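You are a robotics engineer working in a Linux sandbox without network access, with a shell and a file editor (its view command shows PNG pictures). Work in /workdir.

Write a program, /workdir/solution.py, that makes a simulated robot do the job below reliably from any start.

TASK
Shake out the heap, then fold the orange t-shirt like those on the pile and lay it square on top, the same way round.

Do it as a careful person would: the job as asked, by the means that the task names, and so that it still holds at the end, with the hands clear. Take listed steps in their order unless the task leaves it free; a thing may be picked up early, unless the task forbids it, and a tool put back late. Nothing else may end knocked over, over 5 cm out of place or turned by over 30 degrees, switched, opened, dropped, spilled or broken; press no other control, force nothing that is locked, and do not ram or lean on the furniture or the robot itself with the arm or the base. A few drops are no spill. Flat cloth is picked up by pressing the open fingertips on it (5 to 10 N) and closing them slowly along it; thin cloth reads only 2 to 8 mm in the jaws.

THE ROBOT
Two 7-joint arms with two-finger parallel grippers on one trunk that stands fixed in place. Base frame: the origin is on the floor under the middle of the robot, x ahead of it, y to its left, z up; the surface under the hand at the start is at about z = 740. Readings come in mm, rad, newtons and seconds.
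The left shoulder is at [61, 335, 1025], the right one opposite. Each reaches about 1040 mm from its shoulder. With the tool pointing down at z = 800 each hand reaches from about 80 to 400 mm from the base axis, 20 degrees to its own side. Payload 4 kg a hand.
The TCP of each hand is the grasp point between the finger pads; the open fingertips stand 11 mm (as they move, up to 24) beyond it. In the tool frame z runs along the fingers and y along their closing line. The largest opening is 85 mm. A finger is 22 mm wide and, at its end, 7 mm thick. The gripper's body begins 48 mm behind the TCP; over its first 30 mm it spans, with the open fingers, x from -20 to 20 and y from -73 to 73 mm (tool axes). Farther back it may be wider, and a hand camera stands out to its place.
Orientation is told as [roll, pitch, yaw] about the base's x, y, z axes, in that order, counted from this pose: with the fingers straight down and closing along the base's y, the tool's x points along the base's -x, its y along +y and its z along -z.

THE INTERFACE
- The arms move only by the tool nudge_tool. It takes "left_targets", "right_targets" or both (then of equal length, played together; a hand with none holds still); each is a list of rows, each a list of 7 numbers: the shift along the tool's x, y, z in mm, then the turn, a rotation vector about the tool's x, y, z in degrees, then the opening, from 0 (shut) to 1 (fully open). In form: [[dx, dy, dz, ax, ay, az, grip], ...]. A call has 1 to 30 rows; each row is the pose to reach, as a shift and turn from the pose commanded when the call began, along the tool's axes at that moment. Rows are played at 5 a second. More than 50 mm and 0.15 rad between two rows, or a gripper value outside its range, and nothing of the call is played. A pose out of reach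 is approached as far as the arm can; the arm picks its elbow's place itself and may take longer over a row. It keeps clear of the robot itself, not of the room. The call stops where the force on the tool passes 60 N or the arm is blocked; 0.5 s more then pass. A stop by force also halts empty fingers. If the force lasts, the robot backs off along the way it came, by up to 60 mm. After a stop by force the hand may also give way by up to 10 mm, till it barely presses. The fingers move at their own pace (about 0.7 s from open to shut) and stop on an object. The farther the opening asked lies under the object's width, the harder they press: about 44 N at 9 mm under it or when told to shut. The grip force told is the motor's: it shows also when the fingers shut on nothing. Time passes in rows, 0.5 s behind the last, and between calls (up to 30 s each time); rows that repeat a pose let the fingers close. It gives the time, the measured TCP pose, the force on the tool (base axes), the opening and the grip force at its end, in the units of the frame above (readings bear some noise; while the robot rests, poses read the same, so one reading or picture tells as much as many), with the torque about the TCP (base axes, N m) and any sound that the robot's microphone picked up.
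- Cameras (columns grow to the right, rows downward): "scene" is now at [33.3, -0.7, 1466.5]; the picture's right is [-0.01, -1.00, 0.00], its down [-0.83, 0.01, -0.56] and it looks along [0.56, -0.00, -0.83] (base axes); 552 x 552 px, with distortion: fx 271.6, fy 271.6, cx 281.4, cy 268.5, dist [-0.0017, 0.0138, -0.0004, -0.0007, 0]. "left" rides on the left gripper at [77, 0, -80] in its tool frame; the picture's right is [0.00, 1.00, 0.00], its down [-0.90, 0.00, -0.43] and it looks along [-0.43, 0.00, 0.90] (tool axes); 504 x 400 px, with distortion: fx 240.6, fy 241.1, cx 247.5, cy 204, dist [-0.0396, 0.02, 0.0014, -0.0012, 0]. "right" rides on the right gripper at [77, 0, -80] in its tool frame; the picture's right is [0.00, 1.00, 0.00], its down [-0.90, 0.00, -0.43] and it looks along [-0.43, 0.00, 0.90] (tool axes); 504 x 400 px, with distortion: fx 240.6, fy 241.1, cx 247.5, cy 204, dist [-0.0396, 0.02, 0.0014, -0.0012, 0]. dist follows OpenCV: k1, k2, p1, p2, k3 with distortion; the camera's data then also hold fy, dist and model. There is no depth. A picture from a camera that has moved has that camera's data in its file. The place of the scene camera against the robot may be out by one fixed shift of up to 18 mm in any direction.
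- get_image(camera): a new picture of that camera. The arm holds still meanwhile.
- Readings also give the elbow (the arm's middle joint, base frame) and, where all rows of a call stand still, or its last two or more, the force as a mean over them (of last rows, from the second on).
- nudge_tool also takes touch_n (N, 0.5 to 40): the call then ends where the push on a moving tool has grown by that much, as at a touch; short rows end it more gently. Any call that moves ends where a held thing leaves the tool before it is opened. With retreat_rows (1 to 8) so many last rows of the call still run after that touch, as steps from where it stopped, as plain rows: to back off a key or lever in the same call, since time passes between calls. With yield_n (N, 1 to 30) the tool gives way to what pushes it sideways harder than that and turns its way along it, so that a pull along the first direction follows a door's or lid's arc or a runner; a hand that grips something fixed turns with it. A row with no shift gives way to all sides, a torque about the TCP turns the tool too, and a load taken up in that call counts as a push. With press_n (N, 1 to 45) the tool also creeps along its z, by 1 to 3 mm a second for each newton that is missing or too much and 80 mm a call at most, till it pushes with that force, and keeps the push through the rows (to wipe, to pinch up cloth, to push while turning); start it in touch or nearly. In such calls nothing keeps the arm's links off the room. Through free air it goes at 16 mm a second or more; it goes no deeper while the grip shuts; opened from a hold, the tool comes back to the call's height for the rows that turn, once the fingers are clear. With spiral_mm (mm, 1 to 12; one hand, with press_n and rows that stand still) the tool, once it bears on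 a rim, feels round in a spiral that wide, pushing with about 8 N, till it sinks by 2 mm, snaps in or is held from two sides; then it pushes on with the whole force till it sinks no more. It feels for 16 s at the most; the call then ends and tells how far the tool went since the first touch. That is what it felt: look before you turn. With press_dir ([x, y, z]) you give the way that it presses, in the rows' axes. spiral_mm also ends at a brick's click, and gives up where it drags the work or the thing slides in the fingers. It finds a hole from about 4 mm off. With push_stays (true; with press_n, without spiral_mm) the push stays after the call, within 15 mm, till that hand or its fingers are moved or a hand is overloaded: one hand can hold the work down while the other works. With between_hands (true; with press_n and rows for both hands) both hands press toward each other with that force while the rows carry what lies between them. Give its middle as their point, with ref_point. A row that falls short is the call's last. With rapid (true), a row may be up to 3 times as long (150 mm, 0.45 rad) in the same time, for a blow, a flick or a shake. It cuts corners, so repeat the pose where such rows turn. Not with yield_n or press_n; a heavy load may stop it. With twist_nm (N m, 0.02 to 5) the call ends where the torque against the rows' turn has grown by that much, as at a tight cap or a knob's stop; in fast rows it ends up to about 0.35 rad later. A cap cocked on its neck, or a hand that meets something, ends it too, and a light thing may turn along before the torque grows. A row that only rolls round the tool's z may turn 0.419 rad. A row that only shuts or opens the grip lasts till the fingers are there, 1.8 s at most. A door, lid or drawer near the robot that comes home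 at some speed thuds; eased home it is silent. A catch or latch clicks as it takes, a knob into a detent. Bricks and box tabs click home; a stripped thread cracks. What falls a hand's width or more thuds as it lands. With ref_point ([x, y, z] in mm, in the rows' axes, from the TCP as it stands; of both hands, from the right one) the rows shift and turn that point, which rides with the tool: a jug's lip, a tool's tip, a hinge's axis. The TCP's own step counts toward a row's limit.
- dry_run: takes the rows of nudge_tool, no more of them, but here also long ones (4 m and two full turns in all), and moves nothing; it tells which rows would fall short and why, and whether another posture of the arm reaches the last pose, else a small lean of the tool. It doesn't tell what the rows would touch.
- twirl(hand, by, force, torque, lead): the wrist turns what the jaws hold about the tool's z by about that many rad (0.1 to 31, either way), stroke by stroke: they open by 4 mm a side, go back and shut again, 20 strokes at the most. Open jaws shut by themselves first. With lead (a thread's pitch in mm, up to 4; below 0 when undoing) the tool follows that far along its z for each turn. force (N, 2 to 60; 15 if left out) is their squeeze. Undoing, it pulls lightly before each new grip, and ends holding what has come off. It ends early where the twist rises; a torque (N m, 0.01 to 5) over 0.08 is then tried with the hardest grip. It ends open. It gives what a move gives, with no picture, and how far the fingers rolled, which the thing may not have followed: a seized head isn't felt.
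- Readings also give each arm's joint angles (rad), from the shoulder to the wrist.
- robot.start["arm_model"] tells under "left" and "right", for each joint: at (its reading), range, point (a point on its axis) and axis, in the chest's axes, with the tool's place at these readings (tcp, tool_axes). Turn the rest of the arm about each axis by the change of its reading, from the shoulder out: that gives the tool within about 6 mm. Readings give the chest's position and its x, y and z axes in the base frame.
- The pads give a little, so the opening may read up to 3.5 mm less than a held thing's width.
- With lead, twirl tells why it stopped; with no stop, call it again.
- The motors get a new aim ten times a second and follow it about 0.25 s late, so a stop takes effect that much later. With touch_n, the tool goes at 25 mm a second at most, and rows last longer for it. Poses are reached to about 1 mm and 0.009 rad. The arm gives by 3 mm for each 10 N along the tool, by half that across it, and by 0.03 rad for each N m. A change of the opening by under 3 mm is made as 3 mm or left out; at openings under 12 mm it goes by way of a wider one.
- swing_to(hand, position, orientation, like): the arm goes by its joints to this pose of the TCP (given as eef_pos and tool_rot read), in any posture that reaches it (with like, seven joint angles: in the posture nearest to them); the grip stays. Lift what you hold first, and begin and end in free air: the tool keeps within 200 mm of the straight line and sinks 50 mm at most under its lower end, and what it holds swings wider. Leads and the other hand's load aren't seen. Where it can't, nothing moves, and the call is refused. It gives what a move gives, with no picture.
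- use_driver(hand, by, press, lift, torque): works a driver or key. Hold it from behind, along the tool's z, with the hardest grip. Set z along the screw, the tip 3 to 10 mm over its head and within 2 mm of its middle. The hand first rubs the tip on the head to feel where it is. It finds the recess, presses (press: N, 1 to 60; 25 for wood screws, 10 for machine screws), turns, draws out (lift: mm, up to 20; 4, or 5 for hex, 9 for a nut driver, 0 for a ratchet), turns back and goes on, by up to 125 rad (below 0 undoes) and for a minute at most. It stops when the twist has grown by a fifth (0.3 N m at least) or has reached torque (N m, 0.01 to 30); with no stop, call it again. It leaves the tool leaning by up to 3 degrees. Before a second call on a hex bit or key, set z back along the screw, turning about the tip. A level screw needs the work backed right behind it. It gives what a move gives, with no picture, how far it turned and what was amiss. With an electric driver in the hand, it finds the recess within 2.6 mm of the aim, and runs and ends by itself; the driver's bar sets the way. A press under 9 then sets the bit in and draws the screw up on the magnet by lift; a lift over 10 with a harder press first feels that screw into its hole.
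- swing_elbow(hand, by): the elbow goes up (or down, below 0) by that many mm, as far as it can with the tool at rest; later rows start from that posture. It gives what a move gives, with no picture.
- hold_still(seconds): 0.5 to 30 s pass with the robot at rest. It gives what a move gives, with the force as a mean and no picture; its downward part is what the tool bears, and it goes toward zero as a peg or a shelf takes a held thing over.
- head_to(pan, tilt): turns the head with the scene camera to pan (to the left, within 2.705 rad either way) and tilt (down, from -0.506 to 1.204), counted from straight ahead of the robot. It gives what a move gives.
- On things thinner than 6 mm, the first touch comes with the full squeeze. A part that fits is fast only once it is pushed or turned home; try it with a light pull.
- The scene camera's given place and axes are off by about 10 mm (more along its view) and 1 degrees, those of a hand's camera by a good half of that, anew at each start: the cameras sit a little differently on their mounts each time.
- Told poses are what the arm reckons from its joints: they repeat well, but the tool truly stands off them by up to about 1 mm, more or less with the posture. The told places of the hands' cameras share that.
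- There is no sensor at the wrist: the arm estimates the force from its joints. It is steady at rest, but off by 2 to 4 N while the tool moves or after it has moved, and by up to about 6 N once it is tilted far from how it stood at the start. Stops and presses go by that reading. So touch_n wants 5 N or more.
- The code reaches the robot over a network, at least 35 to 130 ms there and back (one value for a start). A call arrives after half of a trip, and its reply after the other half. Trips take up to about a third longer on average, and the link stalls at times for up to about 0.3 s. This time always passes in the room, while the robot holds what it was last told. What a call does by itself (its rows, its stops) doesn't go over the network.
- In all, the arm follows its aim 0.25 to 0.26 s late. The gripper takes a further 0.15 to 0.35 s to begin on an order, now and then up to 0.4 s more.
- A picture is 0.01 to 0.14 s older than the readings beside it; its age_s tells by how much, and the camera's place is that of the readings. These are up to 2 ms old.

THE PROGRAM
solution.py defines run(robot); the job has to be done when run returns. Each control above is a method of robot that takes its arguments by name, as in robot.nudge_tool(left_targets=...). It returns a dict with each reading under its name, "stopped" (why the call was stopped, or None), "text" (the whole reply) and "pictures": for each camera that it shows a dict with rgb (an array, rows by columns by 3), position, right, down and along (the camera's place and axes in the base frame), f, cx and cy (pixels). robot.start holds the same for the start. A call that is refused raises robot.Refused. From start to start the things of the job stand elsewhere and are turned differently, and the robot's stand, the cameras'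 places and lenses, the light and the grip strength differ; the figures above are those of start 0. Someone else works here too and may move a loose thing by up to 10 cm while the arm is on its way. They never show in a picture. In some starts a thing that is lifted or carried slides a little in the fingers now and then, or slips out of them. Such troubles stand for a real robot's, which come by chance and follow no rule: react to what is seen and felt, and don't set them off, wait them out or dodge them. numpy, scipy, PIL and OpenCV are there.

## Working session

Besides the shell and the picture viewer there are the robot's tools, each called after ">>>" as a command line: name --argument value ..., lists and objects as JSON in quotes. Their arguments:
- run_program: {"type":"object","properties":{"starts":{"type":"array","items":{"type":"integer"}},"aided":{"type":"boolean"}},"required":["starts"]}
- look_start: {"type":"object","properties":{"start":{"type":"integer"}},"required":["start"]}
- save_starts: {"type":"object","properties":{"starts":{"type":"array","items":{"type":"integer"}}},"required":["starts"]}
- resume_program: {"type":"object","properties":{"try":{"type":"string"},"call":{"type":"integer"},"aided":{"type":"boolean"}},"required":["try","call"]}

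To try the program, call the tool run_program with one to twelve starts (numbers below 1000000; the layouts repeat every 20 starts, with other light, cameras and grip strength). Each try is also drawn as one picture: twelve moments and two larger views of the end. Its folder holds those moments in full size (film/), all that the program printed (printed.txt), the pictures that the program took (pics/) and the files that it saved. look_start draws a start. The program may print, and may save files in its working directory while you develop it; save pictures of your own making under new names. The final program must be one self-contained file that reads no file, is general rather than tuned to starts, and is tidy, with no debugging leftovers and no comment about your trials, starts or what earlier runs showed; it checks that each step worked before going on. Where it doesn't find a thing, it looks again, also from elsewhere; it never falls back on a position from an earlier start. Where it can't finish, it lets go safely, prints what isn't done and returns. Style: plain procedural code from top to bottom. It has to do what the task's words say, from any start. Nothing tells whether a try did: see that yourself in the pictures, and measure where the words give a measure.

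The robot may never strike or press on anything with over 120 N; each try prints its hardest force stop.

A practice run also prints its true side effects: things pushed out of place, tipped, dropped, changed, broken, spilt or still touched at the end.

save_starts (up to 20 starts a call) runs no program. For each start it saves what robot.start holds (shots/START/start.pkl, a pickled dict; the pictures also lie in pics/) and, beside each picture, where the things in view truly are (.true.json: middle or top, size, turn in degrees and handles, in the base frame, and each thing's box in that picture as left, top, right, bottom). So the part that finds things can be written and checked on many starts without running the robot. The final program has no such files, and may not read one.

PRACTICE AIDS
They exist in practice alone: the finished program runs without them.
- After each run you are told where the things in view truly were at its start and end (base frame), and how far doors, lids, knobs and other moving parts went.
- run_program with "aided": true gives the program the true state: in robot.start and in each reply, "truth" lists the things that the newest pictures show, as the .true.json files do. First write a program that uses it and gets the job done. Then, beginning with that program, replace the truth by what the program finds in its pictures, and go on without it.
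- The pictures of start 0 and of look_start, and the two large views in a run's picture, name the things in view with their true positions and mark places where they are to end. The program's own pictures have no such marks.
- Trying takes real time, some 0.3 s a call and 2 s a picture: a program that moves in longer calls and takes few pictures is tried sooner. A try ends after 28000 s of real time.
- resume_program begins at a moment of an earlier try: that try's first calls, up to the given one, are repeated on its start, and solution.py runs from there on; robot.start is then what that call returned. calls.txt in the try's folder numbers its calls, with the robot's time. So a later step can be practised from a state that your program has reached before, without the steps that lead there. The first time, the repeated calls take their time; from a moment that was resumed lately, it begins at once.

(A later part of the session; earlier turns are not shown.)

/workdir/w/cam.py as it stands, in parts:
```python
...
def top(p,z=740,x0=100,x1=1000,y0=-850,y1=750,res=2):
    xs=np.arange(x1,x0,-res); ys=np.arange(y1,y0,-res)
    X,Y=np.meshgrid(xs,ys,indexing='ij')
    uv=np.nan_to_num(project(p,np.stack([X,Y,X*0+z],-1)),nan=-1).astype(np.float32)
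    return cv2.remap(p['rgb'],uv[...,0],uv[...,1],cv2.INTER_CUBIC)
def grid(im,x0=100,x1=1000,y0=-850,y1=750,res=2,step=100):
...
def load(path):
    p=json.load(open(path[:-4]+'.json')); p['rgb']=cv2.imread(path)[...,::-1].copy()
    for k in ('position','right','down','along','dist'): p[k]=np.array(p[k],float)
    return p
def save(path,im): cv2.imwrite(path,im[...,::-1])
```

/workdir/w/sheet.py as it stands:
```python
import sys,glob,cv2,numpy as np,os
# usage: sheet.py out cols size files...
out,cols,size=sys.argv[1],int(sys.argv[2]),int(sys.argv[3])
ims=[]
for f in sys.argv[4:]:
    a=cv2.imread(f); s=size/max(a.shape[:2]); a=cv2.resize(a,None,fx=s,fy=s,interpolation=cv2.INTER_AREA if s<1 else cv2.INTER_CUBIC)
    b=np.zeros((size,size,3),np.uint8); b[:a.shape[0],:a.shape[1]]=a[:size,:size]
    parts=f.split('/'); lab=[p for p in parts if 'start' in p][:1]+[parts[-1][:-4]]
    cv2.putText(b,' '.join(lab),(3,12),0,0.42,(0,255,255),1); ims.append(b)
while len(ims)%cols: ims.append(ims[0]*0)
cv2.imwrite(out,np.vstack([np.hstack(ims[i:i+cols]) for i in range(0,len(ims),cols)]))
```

>>> run_program --starts '[0,1,2,3,4,5,6,7]' --aided true

```text
start 0: the program ran to its end; ended at 98 s after 45 calls; force stops 0; side effects: none; picture: runs/005_start0/film.png
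truly, at the start (base frame, mm): orange t-shirt middle [453.0, -55.0, 784.0], its own corners (two of the hem, then the upper outer ends) [[547.0, -47.0, 743.0], [443.0, -73.0, 742.0], [534.0, 71.0, 752.0], [522.0, -114.0, 741.0]], the middle of its top edge [344.0, -23.0, 744.0], 12% lying open; folded teal t-shirt middle [468.0, -407.0, 769.0], turned -81.0 degrees; folded black t-shirt middle [481.0, -391.0, 749.0], turned -84.0 degrees
truly, at the end (base frame, mm): orange t-shirt middle [853.0, 353.0, 774.0], its own corners (two of the hem, then the upper outer ends) [[823.0, 307.0, 741.0], [756.0, 411.0, 756.0], [955.0, 309.0, 741.0], [850.0, 369.0, 741.0]], the middle of its top edge [901.0, 481.0, 748.0], 17% lying open
, 1.3, -1.0] o7.3 g39 | r [ 782 -259 1380   54   26  205] F[4.2, 4.1, -1.0] o0.0 g35
      J [-0.185, 0.63, 0.764, 0.433, -1.306, 1.435, 0.757] [-0.262, 0.529, -0.48, 0.604, -0.134, 1.068, 0.408] E [306.0, 383.1, 1362.0] [261.1, -390.2, 1390.0]
#39 shot scene
   truth [[798.0, 305.0, 754.0], [793.0, 429.0, 844.0], [866.0, 373.0, 1307.0], [875.0, 437.0, 1122.0]] neck [792.0, 402.0, 1355.0] open 0.06
#40 [93.2|1087] nudge  | l [ 778  406 1371   51  -22  156] F[0.3, 1.3, -1.8] o7.3 g40 | r [ 782 -259 1368   47   22  205] F[3.2, 0.6, -0.3] o0.0 g35
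      J [-0.319, 0.754, 0.998, 0.054, -1.585, 1.569, 0.534] [-0.072, 0.747, -0.367, 0.035, -0.026, 1.529, 0.34] E [335.1, 428.9, 1328.0] [343.1, -355.8, 1335.0]
      T ['left hand out of reach, approached as far as the arm can: row 2 (row 2: joint 4 at its end (1 is at the shoulder); short by 5.0 mm and 0.087 rad)']
    resync left [508.2  -1.2 570.8  50.6 -22.5   1. ]
    resync right [511.6   1.1 567.7  46.6  21.9   0.2]
#41 [94.7|1112] nudge  | l [ 778  406 1372   51  -22  156] F[-0.3, 2.8, -0.6] o42.5 g0 | r [ 782 -258 1368   47   22  205] F[3.2, 0.8, -0.3] o42.9 g0
      J [-0.321, 0.754, 0.998, 0.045, -1.583, 1.569, 0.531] [-0.072, 0.747, -0.367, 0.033, -0.026, 1.531, 0.34] E [334.0, 430.1, 1327.8] [343.1, -355.8, 1335.0]
#42 [97.2|1126] nudge  | l [ 777  406 1373   51  -22  156] F[0.5, 3.1, -1.1] o42.5 g0 | r [ 780 -259 1369   47   22  205] F[3.5, 0.7, -2.0] o42.9 g0
      J [-0.33, 0.756, 0.997, 0.028, -1.587, 1.567, 0.52] [-0.068, 0.75, -0.365, 0.021, -0.024, 1.539, 0.339] E [334.0, 432.1, 1327.0] [343.9, -354.8, 1334.0]
      T ['left hand out of reach, approached as far as the arm can: row 1 (row 1: joint 4 at its end (1 is at the shoulder); short by 118.0 mm and 0.0 rad)', 'right hand out of reach, approached as far as the arm can: row 1 (row 1: joint 4 at its end (1 is at the shoulder); short by 118.0 mm and 0.0 rad)']
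    resync left [177.4  75.6 123.3  30.7 -22.3 -24.2]
    resync right [180.3  -8.6 119.4  26.7  22.   25.2]
#43 shot scene
   truth [[823.0, 307.0, 741.0], [756.0, 411.0, 756.0], [955.0, 309.0, 741.0], [850.0, 369.0, 741.0]] neck [901.0, 481.0, 748.0] open 0.17
#44 shot left
   truth [[823.0, 307.0, 741.0], [756.0, 411.0, 756.0], [955.0, 309.0, 741.0], [850.0, 369.0, 741.0]] neck [901.0, 481.0, 748.0] open 0.17
#45 shot right
   truth [[823.0, 307.0, 741.0], [756.0, 411.0, 756.0], [955.0, 309.0, 741.0], [850.0, 369.0, 741.0]] neck [901.0, 481.0, 748.0] open 0.17
real 1130.4747607707977

start 1: the program ran to its end; ended at 100 s after 45 calls; force stops 0; side effects: none; picture: runs/005_start1/film.png
truly, at the start (base frame, mm): orange t-shirt middle [454.0, -54.0, 784.0], its own corners (two of the hem, then the upper outer ends) [[547.0, -47.0, 743.0], [443.0, -73.0, 742.0], [534.0, 71.0, 752.0], [522.0, -114.0, 741.0]], the middle of its top edge [344.0, -23.0, 744.0], 12% lying open; folded teal t-shirt middle [409.0, -481.0, 769.0], turned -98.0 degrees; folded black t-shirt middle [425.0, -481.0, 749.0], turned -101.0 degrees; screen spray middle [290.0, 456.0, 795.0], turned -90.0 degrees
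truly, at the end (base frame, mm): orange t-shirt middle [428.0, 38.0, 747.0], its own corners (two of the hem, then the upper outer ends) [[707.0, 303.0, 747.0], [759.0, -126.0, 744.0], [311.0, -303.0, 741.0], [340.0, 320.0, 743.0]], the middle of its top edge [321.0, -17.0, 746.0], 74% lying open
.579, 0.276, 0.471, -0.888, 1.309, 0.703] [-0.257, 0.532, -0.63, 0.654, 0.044, 1.016, 0.304] E [285.2, 387.0, 1375.9] [262.0, -389.9, 1389.0]
      T ["stopped in row 6 (right hand): the force on the tool changed by as much as was asked; the commanded pose now lies on the row's line, as far along as the tool got"]
    resync left [  1.9 -37.5   0.4  -0.2  -0.7  -0.3]
    resync right [-0.9 37.  -1.7 -0.3  0.3  0.3]
#38 [88.5|769] nudge  | l [ 782  362 1380   54  -26  155] F[1.0, -3.7, 0.8] o3.2 g26 | r [ 781 -225 1373   54   26  205] F[-0.9, 6.0, -1.0] o3.2 g35
      J [-0.225, 0.578, 0.272, 0.476, -0.885, 1.307, 0.703] [-0.26, 0.538, -0.651, 0.648, 0.065, 1.019, 0.295] E [284.1, 386.9, 1376.1] [263.0, -391.0, 1388.0]
#39 shot scene
   truth [[779.0, 297.0, 858.0], [795.0, -124.0, 785.0], [792.0, -263.0, 1235.0], [796.0, 357.0, 1377.0]] neck [843.0, -3.0, 1327.0] open 0.11
#40 [94.7|843] nudge  | l [285 362 810   1   0 156] F[2.2, -5.4, 0.4] o3.7 g27 | r [ 274 -222  801    1    1  205] F[0.8, 6.1, -1.1] o3.2 g34
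      J [-0.353, 0.347, -0.232, 2.529, 0.26, 0.265, 0.311] [0.208, 0.408, -0.314, 2.498, 0.464, 0.271, -0.517] E [191.0, 384.0, 1421.1] [223.0, -301.1, 1412.1]
      T ['left hand out of reach, approached as far as the arm can: row 19 (row 19: joint 4 at its end (1 is at the shoulder); short by 18.0 mm and 0.017 rad)']
    resync left [14.9  0.  10.3  1.  -0.5  0.6]
#41 [97.2|882] nudge  | l [285 364 810   1   0 155] F[2.8, 1.3, -1.0] o42.3 g0 | r [ 274 -222  801    1    0  205] F[1.1, 0.3, 0.6] o42.3 g0
      J [-0.351, 0.347, -0.227, 2.529, 0.267, 0.265, 0.312] [0.218, 0.407, -0.307, 2.499, 0.468, 0.267, -0.522] E [192.0, 384.0, 1420.8] [222.0, -300.0, 1412.1]
#42 [100.1|888] nudge  | l [ 599  329 1248   20    0  180] F[0.2, -0.2, 0.3] o85.1 g0 | r [ 600 -251 1251   20    0  180] F[-0.9, 2.8, -1.5] o85.1 g0
      J [-0.243, 0.382, -0.483, 0.822, 0.243, 1.627, -0.119] [-0.021, 0.405, -0.417, 0.77, 0.278, 1.66, -0.276] E [208.0, 373.0, 1415.9] [223.0, -338.8, 1412.1]
#43 shot scene
   truth [[707.0, 303.0, 747.0], [759.0, -126.0, 744.0], [311.0, -303.0, 741.0], [340.0, 320.0, 743.0]] neck [321.0, -17.0, 746.0] open 0.74
#44 shot left
   truth [[707.0, 303.0, 747.0], [759.0, -126.0, 744.0], [311.0, -303.0, 741.0], [340.0, 320.0, 743.0]] neck [321.0, -17.0, 746.0] open 0.74
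#45 shot right
   truth [[707.0, 303.0, 747.0], [759.0, -126.0, 744.0], [311.0, -303.0, 741.0], [340.0, 320.0, 743.0]] neck [321.0, -17.0, 746.0] open 0.74
real 892.0522191524506

start 2: the program ran to its end; ended at 62 s after 25 calls; force stops 0; side effects: none; picture: runs/005_start2/film.png
truly, at the start (base frame, mm): orange t-shirt middle [454.0, -54.0, 784.0], its own corners (two of the hem, then the upper outer ends) [[547.0, -47.0, 743.0], [443.0, -73.0, 742.0], [534.0, 71.0, 752.0], [522.0, -114.0, 741.0]], the middle of its top edge [344.0, -23.0, 744.0], 12% lying open; folded teal t-shirt middle [423.0, -502.0, 769.0], turned -99.0 degrees; folded black t-shirt middle [439.0, -501.0, 749.0], turned -101.0 degrees
truly, at the end (base frame, mm): orange t-shirt middle [454.0, -54.0, 784.0], its own corners (two of the hem, then the upper outer ends) [[547.0, -47.0, 743.0], [443.0, -73.0, 742.0], [534.0, 71.0, 752.0], [522.0, -114.0, 741.0]], the middle of its top edge [344.0, -23.0, 744.0], 12% lying open; folded teal t-shirt middle [423.0, -502.0, 769.0], turned -99.0 degrees; folded black t-shirt middle [439.0, -501.0, 749.0], turned -101.0 degrees; putty pot middle [375.0, 483.0, 769.0], turned -90.0 degrees; screen spray middle [290.0, 456.0, 795.0], turned -90.0 degrees; green cloth middle [705.0, 453.0, 758.0], its own corners [[765.0, 550.0, 743.0], [683.0, 481.0, 741.0], [622.0, 349.0, 741.0], [777.0, 475.0, 741.0]], 22% lying open; cleaning caddy middle [383.0, 528.0, 752.0], turned -90.0 degrees; mailer leaflet middle [864.0, -462.0, 873.0], turned -90.0 degrees; lens fluid bottle middle [380.0, 553.0, 774.0], turned -90.0 degrees; air blower middle [285.0, 523.0, 798.0], turned -90.0 degrees
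-42.3  110.     1. ] [ 340.  -580.  1150.    15.3  -12.9  140.     1. ]
#17 [48.6|54] nudge  | l [ 322 -379 1151   16  -42  110] F[0.7, 0.0, -0.6] o85.1 g0 | r [ 342 -579 1149   15  -13  140] F[-1.8, 0.0, 1.2] o85.1 g0
      J [1.077, 0.574, -0.272, 1.051, 0.243, 0.75, -0.134] [-0.082, -0.141, 0.552, 1.698, 0.099, 1.22, -0.072] E [173.2, 133.0, 1378.9] [3.9, -331.9, 1442.2]
GOAL [ 650.  -410.   830.    41.9  -53.6  128.     1. ] [ 650.  -610.   830.    18.8   -6.8  160.     1. ]
#18 [52.0|59] nudge  | l [ 650 -410  830   41  -54  128] F[1.4, 1.6, 0.2] o85.1 g0 | r [ 650 -611  831   19   -7  160] F[-0.2, 0.6, 0.6] o85.1 g0
      J [0.934, 1.311, 0.119, 0.899, 0.204, -0.258, -0.302] [-0.279, 0.813, 0.326, 1.449, -0.494, 0.607, 0.48] E [306.2, 6.0, 1131.9] [354.0, -420.2, 1312.1]
#19 shot scene
   truth [[547.0, -47.0, 743.0], [443.0, -73.0, 742.0], [534.0, 71.0, 752.0], [522.0, -114.0, 741.0]] neck [344.0, -23.0, 744.0] open 0.12
GOAL [ 500.  200. 1000.    0.    0.  180.    1.] [ 500. -300. 1000.    0.    0.  180.    1.]
#20 [55.4|64] nudge  | l [ 500  199 1000    0    0  180] F[-1.1, -0.7, 0.4] o85.1 g0 | r [ 501 -300 1000    0    0  180] F[-0.8, -0.2, 1.1] o85.1 g0
      J [0.115, 0.41, -0.251, 1.504, 0.103, 1.237, -0.375] [0.354, 0.367, 0.412, 1.583, -0.155, 1.223, 0.086] E [225.9, 317.1, 1411.2] [205.9, -282.1, 1417.0]
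#21 [58.0|67] elbow  | l [ 500  200 1000    0    0  180] F[-0.6, -0.5, 1.1] o85.1 g0 | r [ 501 -300 1000    0    0  180] F[-0.8, -0.2, 0.9] o85.1 g0
      J [-0.391, 0.695, -1.23, 1.485, 0.656, 1.421, -0.859] [0.354, 0.367, 0.412, 1.583, -0.155, 1.223, 0.086] E [301.1, 439.9, 1352.1] [205.1, -283.0, 1416.9]
#22 [60.2|69] elbow  | l [ 500  199 1000    0    0  180] F[-0.9, -0.1, 0.6] o85.1 g0 | r [ 501 -300 1000    0    0  180] F[-0.8, -0.2, 1.0] o85.1 g0
      J [-0.038, 0.442, -0.487, 1.499, 0.211, 1.251, -0.473] [0.354, 0.367, 0.412, 1.583, -0.155, 1.223, 0.086] E [237.1, 343.0, 1405.9] [205.1, -283.0, 1416.9]
      T ['left hand out of reach, approached as far as the arm can: row 1']
#23 [61.9|71] head  | l [ 500  199 1000    0    0  180] F[-0.9, 0.1, 0.6] o85.1 g0 | r [ 501 -300 1000    0    0  180] F[-0.8, -0.1, 0.7] o85.1 g0
      J [-0.038, 0.443, -0.489, 1.497, 0.211, 1.251, -0.473] [0.354, 0.367, 0.412, 1.583, -0.155, 1.223, 0.086] E [237.1, 343.0, 1405.9] [205.9, -282.8, 1416.9]
#24 shot scene
   truth [[547.0, -47.0, 743.0], [443.0, -73.0, 742.0], [534.0, 71.0, 752.0], [522.0, -114.0, 741.0]] neck [344.0, -23.0, 744.0] open 0.12

start 3: the program ran to its end; ended at 96 s after 45 calls; force stops 0; side effects: none; picture: runs/005_start3/film.png
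truly, at the start (base frame, mm): orange t-shirt middle [454.0, -54.0, 784.0], its own corners (two of the hem, then the upper outer ends) [[547.0, -47.0, 743.0], [443.0, -73.0, 742.0], [534.0, 71.0, 752.0], [522.0, -114.0, 741.0]], the middle of its top edge [344.0, -23.0, 744.0], 12% lying open; folded teal t-shirt middle [493.0, -452.0, 769.0], turned -80.0 degrees; folded black t-shirt middle [507.0, -436.0, 749.0], turned -83.0 degrees
truly, at the end (base frame, mm): orange t-shirt middle [520.0, -221.0, 781.0], its own corners (two of the hem, then the upper outer ends) [[564.0, -229.0, 742.0], [525.0, -251.0, 741.0], [533.0, -151.0, 741.0], [432.0, -322.0, 779.0]], the middle of its top edge [481.0, -199.0, 743.0], 15% lying open
.0 g34 | r [ 780 -260 1382   55   25  205] F[0.1, 0.7, -0.2] o0.0 g2
      J [-0.463, 0.635, -0.41, 0.394, -0.351, 1.279, 0.616] [-0.138, 0.49, -0.11, 0.627, -0.433, 1.089, 0.504] E [279.0, 446.0, 1365.1] [255.2, -362.1, 1396.0]
#39 shot scene
   truth [[564.0, -229.0, 742.0], [525.0, -251.0, 741.0], [533.0, -151.0, 741.0], [432.0, -322.0, 779.0]] neck [481.0, -199.0, 743.0] open 0.15
#40 [92.1|639] nudge  | l [ 777  399 1378   51  -23  155] F[0.4, -0.7, -1.9] o0.0 g35 | r [ 779 -261 1380   48   23  205] F[-0.4, 1.1, 1.0] o0.0 g2
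      J [-0.356, 0.771, -0.346, 0.024, -0.284, 1.536, 0.525] [-0.075, 0.721, 0.016, 0.052, -0.422, 1.517, 0.347] E [331.1, 437.1, 1328.1] [335.8, -355.9, 1341.0]
      T ['left hand out of reach, approached as far as the arm can: row 2 (row 2: joint 4 at its end (1 is at the shoulder); short by 2.0 mm and 0.105 rad)']
    resync left [506.9  -0.8 578.5  51.2 -23.5   0.3]
    resync right [509.3  -0.7 580.2  48.   22.7  -0. ]
#41 [93.5|640] nudge  | l [ 777  399 1378   51  -23  155] F[0.5, -0.5, -2.1] o42.9 g0 | r [ 779 -261 1380   48   23  205] F[-0.3, 1.1, 0.8] o42.9 g0
      J [-0.356, 0.771, -0.346, 0.024, -0.284, 1.536, 0.525] [-0.075, 0.721, 0.016, 0.052, -0.422, 1.517, 0.349] E [331.1, 437.1, 1328.1] [335.8, -355.9, 1341.0]
#42 [95.7|642] nudge  | l [ 776  399 1380   51  -24  155] F[1.0, 0.7, -3.4] o42.9 g0 | r [ 778 -261 1382   48   23  205] F[-0.3, 1.3, 0.8] o42.9 g0
      J [-0.356, 0.77, -0.346, 0.019, -0.284, 1.539, 0.522] [-0.075, 0.726, 0.016, 0.03, -0.422, 1.529, 0.342] E [331.1, 437.1, 1328.1] [337.8, -357.0, 1338.9]
      T ['left hand out of reach, approached as far as the arm can: row 1 (row 1: joint 4 at its end (1 is at the shoulder); short by 118.0 mm and 0.0 rad)', 'right hand out of reach, approached as far as the arm can: row 1 (row 1: joint 4 at its end (1 is at the shoulder); short by 118.0 mm and 0.0 rad)']
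    resync left [176.   69.  130.2  31.2 -23.5 -24.7]
    resync right [178.1 -10.8 132.1  28.1  22.6  24.9]
#43 shot scene
   truth [[564.0, -229.0, 742.0], [525.0, -251.0, 741.0], [533.0, -151.0, 741.0], [432.0, -322.0, 779.0]] neck [481.0, -199.0, 743.0] open 0.15
#44 shot left
   truth [[564.0, -229.0, 742.0], [525.0, -251.0, 741.0], [533.0, -151.0, 741.0], [432.0, -322.0, 779.0]] neck [481.0, -199.0, 743.0] open 0.15
#45 shot right
   truth [[564.0, -229.0, 742.0], [525.0, -251.0, 741.0], [533.0, -151.0, 741.0], [432.0, -322.0, 779.0]] neck [481.0, -199.0, 743.0] open 0.15
real 645.9745063781738

start 4: the program ran to its end; ended at 95 s after 45 calls; force stops 0; side effects: none; picture: runs/005_start4/film.png
truly, at the start (base frame, mm): orange t-shirt middle [437.0, -9.0, 784.0], its own corners (two of the hem, then the upper outer ends) [[343.0, -17.0, 743.0], [447.0, 9.0, 742.0], [356.0, -135.0, 752.0], [368.0, 50.0, 741.0]], the middle of its top edge [546.0, -41.0, 744.0], 12% lying open; screen spray middle [290.0, 456.0, 795.0], turned -90.0 degrees; putty pot middle [375.0, 483.0, 769.0], turned -90.0 degrees; folded teal t-shirt middle [485.0, -545.0, 769.0], turned -87.0 degrees; folded black t-shirt middle [501.0, -538.0, 749.0], turned -90.0 degrees
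truly, at the end (base frame, mm): orange t-shirt middle [834.0, 433.0, 774.0], its own corners (two of the hem, then the upper outer ends) [[782.0, 409.0, 742.0], [810.0, 268.0, 742.0], [893.0, 418.0, 755.0], [811.0, 466.0, 769.0]], the middle of its top edge [817.0, 607.0, 747.0], 16% lying open
 1.8, -1.7] o2.4 g36 | r [ 777 -262 1379   54   26  205] F[0.4, -0.2, -2.2] o0.0 g27
      J [-0.169, 0.656, 0.908, 0.398, -1.442, 1.475, 0.752] [-0.239, 0.494, -0.356, 0.651, -0.257, 1.054, 0.456] E [316.0, 382.2, 1355.1] [251.0, -382.0, 1396.1]
#39 shot scene
   truth [[790.0, 399.0, 773.0], [811.0, 268.0, 743.0], [887.0, 397.0, 1098.0], [806.0, 421.0, 1217.0]] neck [799.0, 406.0, 1343.0] open 0.07
#40 [91.2|942] nudge  | l [ 779  401 1378   51  -23  155] F[1.4, 1.2, -2.1] o2.4 g37 | r [ 776 -261 1376   47   22  205] F[0.3, 0.0, -1.7] o0.0 g28
      J [-0.319, 0.752, 0.953, 0.047, -1.557, 1.557, 0.536] [-0.077, 0.723, -0.239, 0.058, -0.155, 1.524, 0.335] E [334.1, 429.3, 1328.8] [336.0, -356.8, 1341.8]
      T ['left hand out of reach, approached as far as the arm can: row 2 (row 2: joint 4 at its end (1 is at the shoulder); short by 1.0 mm and 0.105 rad)']
    resync left [509.    0.9 577.9  51.4 -23.5   0.2]
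    resync right [506.2  -1.  575.7  47.1  21.8  -0.4]
#41 [92.6|965] nudge  | l [ 779  401 1378   51  -23  155] F[1.5, 1.5, -1.2] o42.4 g0 | r [ 776 -262 1376   47   22  205] F[0.3, -0.8, 0.1] o42.9 g0
      J [-0.319, 0.752, 0.953, 0.047, -1.557, 1.555, 0.536] [-0.073, 0.733, -0.237, 0.028, -0.154, 1.541, 0.332] E [334.1, 429.3, 1328.8] [338.9, -356.0, 1338.0]
#42 [95.1|973] nudge  | l [ 778  400 1380   52  -23  155] F[0.6, 2.5, -0.5] o42.4 g0 | r [ 775 -262 1378   47   22  205] F[0.5, -1.4, -1.5] o42.9 g0
      J [-0.328, 0.752, 0.951, 0.03, -1.56, 1.553, 0.524] [-0.073, 0.735, -0.237, 0.019, -0.154, 1.545, 0.33] E [333.0, 432.0, 1328.1] [340.2, -356.1, 1337.8]
      T ['left hand out of reach, approached as far as the arm can: row 1 (row 1: joint 4 at its end (1 is at the shoulder); short by 118.0 mm and 0.0 rad)', 'right hand out of reach, approached as far as the arm can: row 1 (row 1: joint 4 at its end (1 is at the shoulder); short by 118.0 mm and 0.0 rad)']
    resync left [178.4  70.2 130.5  31.7 -23.4 -24.7]
    resync right [175.1 -11.9 128.2  27.3  21.8  24.6]
#43 shot scene
   truth [[782.0, 409.0, 742.0], [810.0, 268.0, 742.0], [893.0, 418.0, 755.0], [811.0, 466.0, 769.0]] neck [817.0, 607.0, 747.0] open 0.16
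#44 shot left
   truth [[782.0, 409.0, 742.0], [810.0, 268.0, 742.0], [893.0, 418.0, 755.0], [811.0, 466.0, 769.0]] neck [817.0, 607.0, 747.0] open 0.16
#45 shot right
   truth [[782.0, 409.0, 742.0], [810.0, 268.0, 742.0], [893.0, 418.0, 755.0], [811.0, 466.0, 769.0]] neck [817.0, 607.0, 747.0] open 0.16
real 976.7206466197968

start 5: the program ran to its end; ended at 93 s after 45 calls; force stops 0; side effects: none; picture: runs/005_start5/film.png
truly, at the start (base frame, mm): orange t-shirt middle [453.0, -55.0, 784.0], its own corners (two of the hem, then the upper outer ends) [[547.0, -47.0, 743.0], [443.0, -73.0, 742.0], [534.0, 71.0, 752.0], [522.0, -114.0, 741.0]], the middle of its top edge [344.0, -23.0, 744.0], 12% lying open; folded teal t-shirt middle [429.0, -512.0, 769.0], turned -89.0 degrees; folded black t-shirt middle [447.0, -507.0, 749.0], turned -92.0 degrees
truly, at the end (base frame, mm): orange t-shirt middle [772.0, -243.0, 792.0], its own corners (two of the hem, then the upper outer ends) [[751.0, -330.0, 742.0], [894.0, -175.0, 780.0], [737.0, -213.0, 741.0], [769.0, -310.0, 843.0]], the middle of its top edge [855.0, -199.0, 789.0], 12% lying open
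g28 | r [ 781 -264 1380   55   25  204] F[-1.5, 0.5, -4.1] o5.0 g35
      J [-0.288, 0.641, 0.365, 0.358, -1.004, 1.393, 0.705] [-0.002, 0.485, 0.239, 0.634, -0.677, 1.133, 0.569] E [300.9, 406.9, 1361.0] [256.9, -336.0, 1396.1]
#39 shot scene
   truth [[764.0, -286.0, 1129.0], [877.0, -254.0, 1234.0], [732.0, -217.0, 754.0], [775.0, -264.0, 1356.0]] neck [880.0, -203.0, 1086.0] open 0.08
#40 [88.7|909] nudge  | l [ 781  398 1372   51  -24  155] F[2.8, 1.9, 0.1] o0.0 g28 | r [ 779 -264 1364   46   20  204] F[-0.7, 0.3, -2.5] o5.0 g35
      J [-0.335, 0.761, 0.485, 0.044, -1.103, 1.546, 0.541] [-0.077, 0.749, -0.757, 0.047, 0.382, 1.532, 0.307] E [334.0, 431.9, 1326.9] [342.1, -359.1, 1336.1]
      T ['left hand out of reach, approached as far as the arm can: row 2 (row 2: joint 4 at its end (1 is at the shoulder); short by 7.0 mm and 0.105 rad)']
    resync left [511.3  -1.5 571.5  50.7 -23.6   0.1]
    resync right [508.9  -4.1 564.4  46.1  20.4  -1.3]
#41 [90.2|932] nudge  | l [ 781  398 1372   51  -24  155] F[2.5, 1.7, 0.3] o42.2 g0 | r [ 779 -264 1364   46   21  204] F[-1.2, -0.1, -0.9] o42.9 g0
      J [-0.333, 0.759, 0.485, 0.051, -1.101, 1.543, 0.545] [-0.079, 0.749, -0.757, 0.051, 0.382, 1.529, 0.305] E [333.8, 431.1, 1327.9] [342.0, -360.0, 1335.8]
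#42 [92.9|945] nudge  | l [ 781  398 1373   51  -24  155] F[2.7, 1.8, 0.6] o42.2 g0 | r [ 779 -264 1365   46   20  204] F[-1.4, 0.1, -1.6] o42.9 g0
      J [-0.34, 0.766, 0.483, 0.024, -1.105, 1.55, 0.529] [-0.077, 0.75, -0.757, 0.044, 0.382, 1.534, 0.307] E [334.8, 434.0, 1325.9] [341.9, -359.2, 1336.0]
      T ['left hand out of reach, approached as far as the arm can: row 1 (row 1: joint 4 at its end (1 is at the shoulder); short by 118.0 mm and 0.0 rad)', 'right hand out of reach, approached as far as the arm can: row 1 (row 1: joint 4 at its end (1 is at the shoulder); short by 122.0 mm and 0.0 rad)']
    resync left [181.   68.1 123.4  31.  -23.7 -24.9]
    resync right [178.6 -14.2 114.8  26.   20.4  23.7]
#43 shot scene
   truth [[751.0, -330.0, 742.0], [894.0, -175.0, 780.0], [737.0, -213.0, 741.0], [769.0, -310.0, 843.0]] neck [855.0, -199.0, 789.0] open 0.12
#44 shot left
   truth [[751.0, -330.0, 742.0], [894.0, -175.0, 780.0], [737.0, -213.0, 741.0], [769.0, -310.0, 843.0]] neck [855.0, -199.0, 789.0] open 0.12
#45 shot right
   truth [[751.0, -330.0, 742.0], [894.0, -175.0, 780.0], [737.0, -213.0, 741.0], [769.0, -310.0, 843.0]] neck [855.0, -199.0, 789.0] open 0.12
real 948.4411494731903

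start 6: the program ran to its end; ended at 109 s after 45 calls; force stops 0; side effects: none; picture: runs/005_start6/film.png
truly, at the start (base frame, mm): orange t-shirt middle [454.0, -54.0, 784.0], its own corners (two of the hem, then the upper outer ends) [[547.0, -47.0, 743.0], [443.0, -73.0, 742.0], [534.0, 71.0, 752.0], [522.0, -114.0, 741.0]], the middle of its top edge [344.0, -23.0, 744.0], 12% lying open; folded teal t-shirt middle [483.0, -487.0, 769.0], turned -78.0 degrees; folded black t-shirt middle [496.0, -473.0, 749.0], turned -81.0 degrees; screen spray middle [290.0, 456.0, 795.0], turned -90.0 degrees; putty pot middle [375.0, 483.0, 769.0], turned -90.0 degrees
truly, at the end (base frame, mm): orange t-shirt middle [388.0, 111.0, 746.0], its own corners (two of the hem, then the upper outer ends) [[674.0, 365.0, 759.0], [719.0, -94.0, 742.0], [256.0, -251.0, 755.0], [279.0, 397.0, 761.0]], the middle of its top edge [358.0, 83.0, 746.0], 72% lying open
] open 0.51
#36 [84.3|760] nudge  | l [ 780  321 1377   55  -25  155] F[-0.8, -1.3, -2.1] o3.6 g40 | r [ 780 -182 1376   54   25  205] F[2.2, 1.6, -0.3] o2.8 g40
      J [-0.014, 0.522, 0.56, 0.62, -1.021, 1.26, 0.738] [-0.269, 0.623, -1.112, 0.632, 0.606, 1.052, 0.051] E [273.0, 338.9, 1388.0] [290.0, -401.9, 1370.0]
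#37 [88.1|795] nudge  | l [ 781  401 1376   54  -26  155] F[2.1, -3.9, -0.4] o3.6 g39 | r [ 780 -260 1375   54   26  205] F[2.8, 3.3, -1.5] o2.8 g40
      J [-0.246, 0.618, 0.497, 0.431, -1.112, 1.388, 0.759] [-0.45, 0.641, -1.183, 0.637, 0.504, 1.073, 0.19] E [297.1, 395.9, 1366.0] [278.0, -446.0, 1365.9]
#38 [93.2|861] nudge  | l [ 781  401 1377   55  -26  155] F[1.0, -3.3, -0.8] o3.6 g40 | r [ 781 -260 1375   54   25  205] F[3.1, 1.9, -0.3] o2.8 g40
      J [-0.25, 0.62, 0.489, 0.426, -1.105, 1.388, 0.754] [-0.44, 0.635, -1.152, 0.634, 0.482, 1.072, 0.197] E [297.1, 396.9, 1366.0] [278.0, -443.2, 1366.9]
#39 shot scene
   truth [[771.0, 336.0, 904.0], [777.0, -102.0, 845.0], [798.0, -267.0, 1350.0], [816.0, 380.0, 1326.0]] neck [814.0, 54.0, 1238.0] open 0.12
#40 [103.1|976] nudge  | l [270 400 797   0   0 155] F[0.8, -2.5, 0.1] o3.6 g40 | r [ 269 -260  796    0    0  205] F[-0.6, 1.7, -0.5] o2.8 g40
      J [-0.951, 0.538, -0.819, 2.534, 1.073, 0.433, -0.387] [-0.449, 0.681, -1.084, 2.534, 1.223, 0.63, -1.234] E [177.0, 507.1, 1388.3] [290.9, -450.8, 1355.1]
#41 [104.6|990] nudge  | l [271 401 797   0   0 155] F[1.8, -2.9, -0.9] o42.8 g0 | r [ 270 -261  796    0    0  205] F[0.1, -0.7, -0.7] o42.8 g0
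      J [-0.935, 0.534, -0.81, 2.534, 1.082, 0.435, -0.401] [-0.45, 0.679, -1.08, 2.532, 1.225, 0.628, -1.23] E [179.1, 503.9, 1389.0] [290.1, -451.0, 1356.1]
#42 [108.6|1006] nudge  | l [ 599  331 1248   20    0  180] F[0.8, 0.3, -0.9] o85.1 g0 | r [ 600 -251 1246   20    0  180] F[1.4, 0.8, -1.1] o84.8 g0
      J [-0.471, 0.489, -1.068, 0.82, 0.586, 1.689, -0.293] [-0.311, 0.579, -1.309, 0.792, 0.846, 1.782, -0.525] E [228.3, 425.0, 1398.9] [271.2, -409.2, 1379.9]
#43 shot scene
   truth [[674.0, 365.0, 759.0], [719.0, -94.0, 742.0], [256.0, -251.0, 755.0], [279.0, 397.0, 761.0]] neck [358.0, 83.0, 746.0] open 0.72
#44 shot left
   truth [[674.0, 365.0, 759.0], [719.0, -94.0, 742.0], [256.0, -251.0, 755.0], [279.0, 397.0, 761.0]] neck [358.0, 83.0, 746.0] open 0.72
#45 shot right
   truth [[674.0, 365.0, 759.0], [719.0, -94.0, 742.0], [256.0, -251.0, 755.0], [279.0, 397.0, 761.0]] neck [358.0, 83.0, 746.0] open 0.72
real 1009.8443524837494

start 7: the program ran to its end; ended at 102 s after 45 calls; force stops 0; side effects: none; picture: runs/005_start7/film.png
truly, at the start (base frame, mm): orange t-shirt middle [437.0, -9.0, 784.0], its own corners (two of the hem, then the upper outer ends) [[343.0, -17.0, 743.0], [447.0, 9.0, 742.0], [356.0, -134.0, 752.0], [368.0, 50.0, 741.0]], the middle of its top edge [546.0, -41.0, 744.0], 12% lying open; folded teal t-shirt middle [497.0, -506.0, 769.0], turned -96.0 degrees; folded black t-shirt middle [513.0, -508.0, 749.0], turned -99.0 degrees; screen spray middle [290.0, 456.0, 795.0], turned -90.0 degrees; putty pot middle [375.0, 483.0, 769.0], turned -90.0 degrees
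truly, at the end (base frame, mm): orange t-shirt middle [459.0, 75.0, 747.0], its own corners (two of the hem, then the upper outer ends) [[748.0, 321.0, 742.0], [811.0, -73.0, 742.0], [336.0, -188.0, 741.0], [294.0, 374.0, 755.0]], the middle of its top edge [326.0, 35.0, 746.0], 75% lying open
J [-0.136, 0.572, 0.482, 0.499, -1.03, 1.33, 0.73] [-0.342, 0.623, -1.119, 0.644, 0.527, 1.051, 0.119] E [288.2, 367.1, 1376.8] [283.9, -418.8, 1369.9]
      T ["stopped in row 5 (left hand): the force on the tool changed by as much as was asked; the commanded pose now lies on the row's line, as far along as the tool got"]
    resync left [  1.4 -50.3   0.1  -0.5  -0.9  -0.9]
    resync right [-0.1 49.9 -6.  -0.3  0.7  0.5]
#38 [89.8|759] nudge  | l [ 782  349 1380   54  -26  155] F[-2.0, -5.6, -0.7] o4.0 g32 | r [ 780 -211 1374   54   26  206] F[-0.6, 0.9, -0.8] o2.8 g9
      J [-0.131, 0.564, 0.468, 0.515, -1.005, 1.314, 0.723] [-0.333, 0.614, -1.073, 0.642, 0.483, 1.045, 0.134] E [285.0, 365.9, 1378.9] [282.0, -415.8, 1372.1]
#39 shot scene
   truth [[775.0, 312.0, 853.0], [787.0, -79.0, 764.0], [734.0, -198.0, 1197.0], [802.0, 346.0, 1352.0]] neck [800.0, -6.0, 1417.0] open 0.1
#40 [96.5|822] nudge  | l [291 344 818   2  -1 156] F[0.2, -5.1, -1.2] o4.0 g32 | r [ 272 -208  801    0    0  205] F[-1.8, 4.2, 1.2] o3.1 g10
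      J [0.192, 0.311, 0.351, 2.534, -0.417, 0.314, 0.96] [0.038, 0.475, -0.623, 2.47, 0.808, 0.379, -0.942] E [188.9, 311.1, 1425.0] [249.0, -328.9, 1400.9]
      T ['left hand out of reach, approached as far as the arm can: row 19 (row 19: joint 4 at its end (1 is at the shoulder); short by 28.0 mm and 0.035 rad)']
    resync left [21.4 -5.5 17.6  1.7 -0.9  0.9]
#41 [98.3|855] nudge  | l [292 344 817   2  -1 156] F[0.6, -0.6, -0.4] o42.8 g0 | r [ 272 -208  802    0    0  205] F[-0.7, 0.1, 2.2] o43.1 g0
      J [0.183, 0.312, 0.347, 2.531, -0.419, 0.316, 0.969] [0.044, 0.473, -0.62, 2.47, 0.81, 0.377, -0.944] E [189.9, 312.1, 1424.9] [249.0, -328.3, 1401.1]
#42 [101.5|873] nudge  | l [ 602  329 1248   20    0  180] F[-1.4, -1.3, -0.2] o84.9 g0 | r [ 600 -252 1250   20   -1  180] F[-1.2, -0.6, 1.5] o84.9 g0
      J [0.323, 0.377, 0.62, 0.836, -0.288, 1.642, 0.157] [-0.204, 0.48, -0.902, 0.763, 0.572, 1.717, -0.405] E [212.1, 285.9, 1415.0] [245.0, -375.8, 1400.0]
#43 shot scene
   truth [[748.0, 321.0, 742.0], [811.0, -73.0, 742.0], [336.0, -188.0, 741.0], [294.0, 374.0, 755.0]] neck [326.0, 35.0, 746.0] open 0.75
#44 shot left
   truth [[748.0, 321.0, 742.0], [811.0, -73.0, 742.0], [336.0, -188.0, 741.0], [294.0, 374.0, 755.0]] neck [326.0, 35.0, 746.0] open 0.75
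#45 shot right
   truth [[748.0, 321.0, 742.0], [811.0, -73.0, 742.0], [336.0, -188.0, 741.0], [294.0, 374.0, 755.0]] neck [326.0, 35.0, 746.0] open 0.75
real 876.7746503353119
```

```bash
cd /workdir; python3 w/sheet.py w/t.png 7 280 $(for s in 0 1 3 4 5 6 7; do ls runs/005_start$s/pics/*scene.png | grep -v 000_ | sed -n '2p;4,9p'; done); ls runs/005_start1/pics/*.png; cd w; python3 -c "
from cam import *
import glob
ims=[]
for s in (1,6,7):
    row=[]
    for c in ('scene','left','right'):
        p=load(sorted(glob.glob(f'../runs/005_start{s}/pics/*{c}.png'))[-1])
        a=dict(x0=100,x1=1000,y0=-450,y1=550,res=1.6)
        row.append(grid(top(p,745,**a),**a))
    ims.append(np.hstack(row))
save('t2.png',np.vstack(ims))
"
```

```text
runs/005_start1/pics/000_left.png
runs/005_start1/pics/000_right.png
runs/005_start1/pics/000_scene.png
runs/005_start1/pics/010_scene.png
runs/005_start1/pics/012_scene.png
runs/005_start1/pics/017_left.png
runs/005_start1/pics/022_scene.png
runs/005_start1/pics/024_scene.png
runs/005_start1/pics/029_right.png
runs/005_start1/pics/033_scene.png
runs/005_start1/pics/035_scene.png
runs/005_start1/pics/038_scene.png
runs/005_start1/pics/043_right.png
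runs/005_start1/pics/048_scene.png
runs/005_start1/pics/054_scene.png
runs/005_start1/pics/055_left.png
runs/005_start1/pics/056_right.png
```

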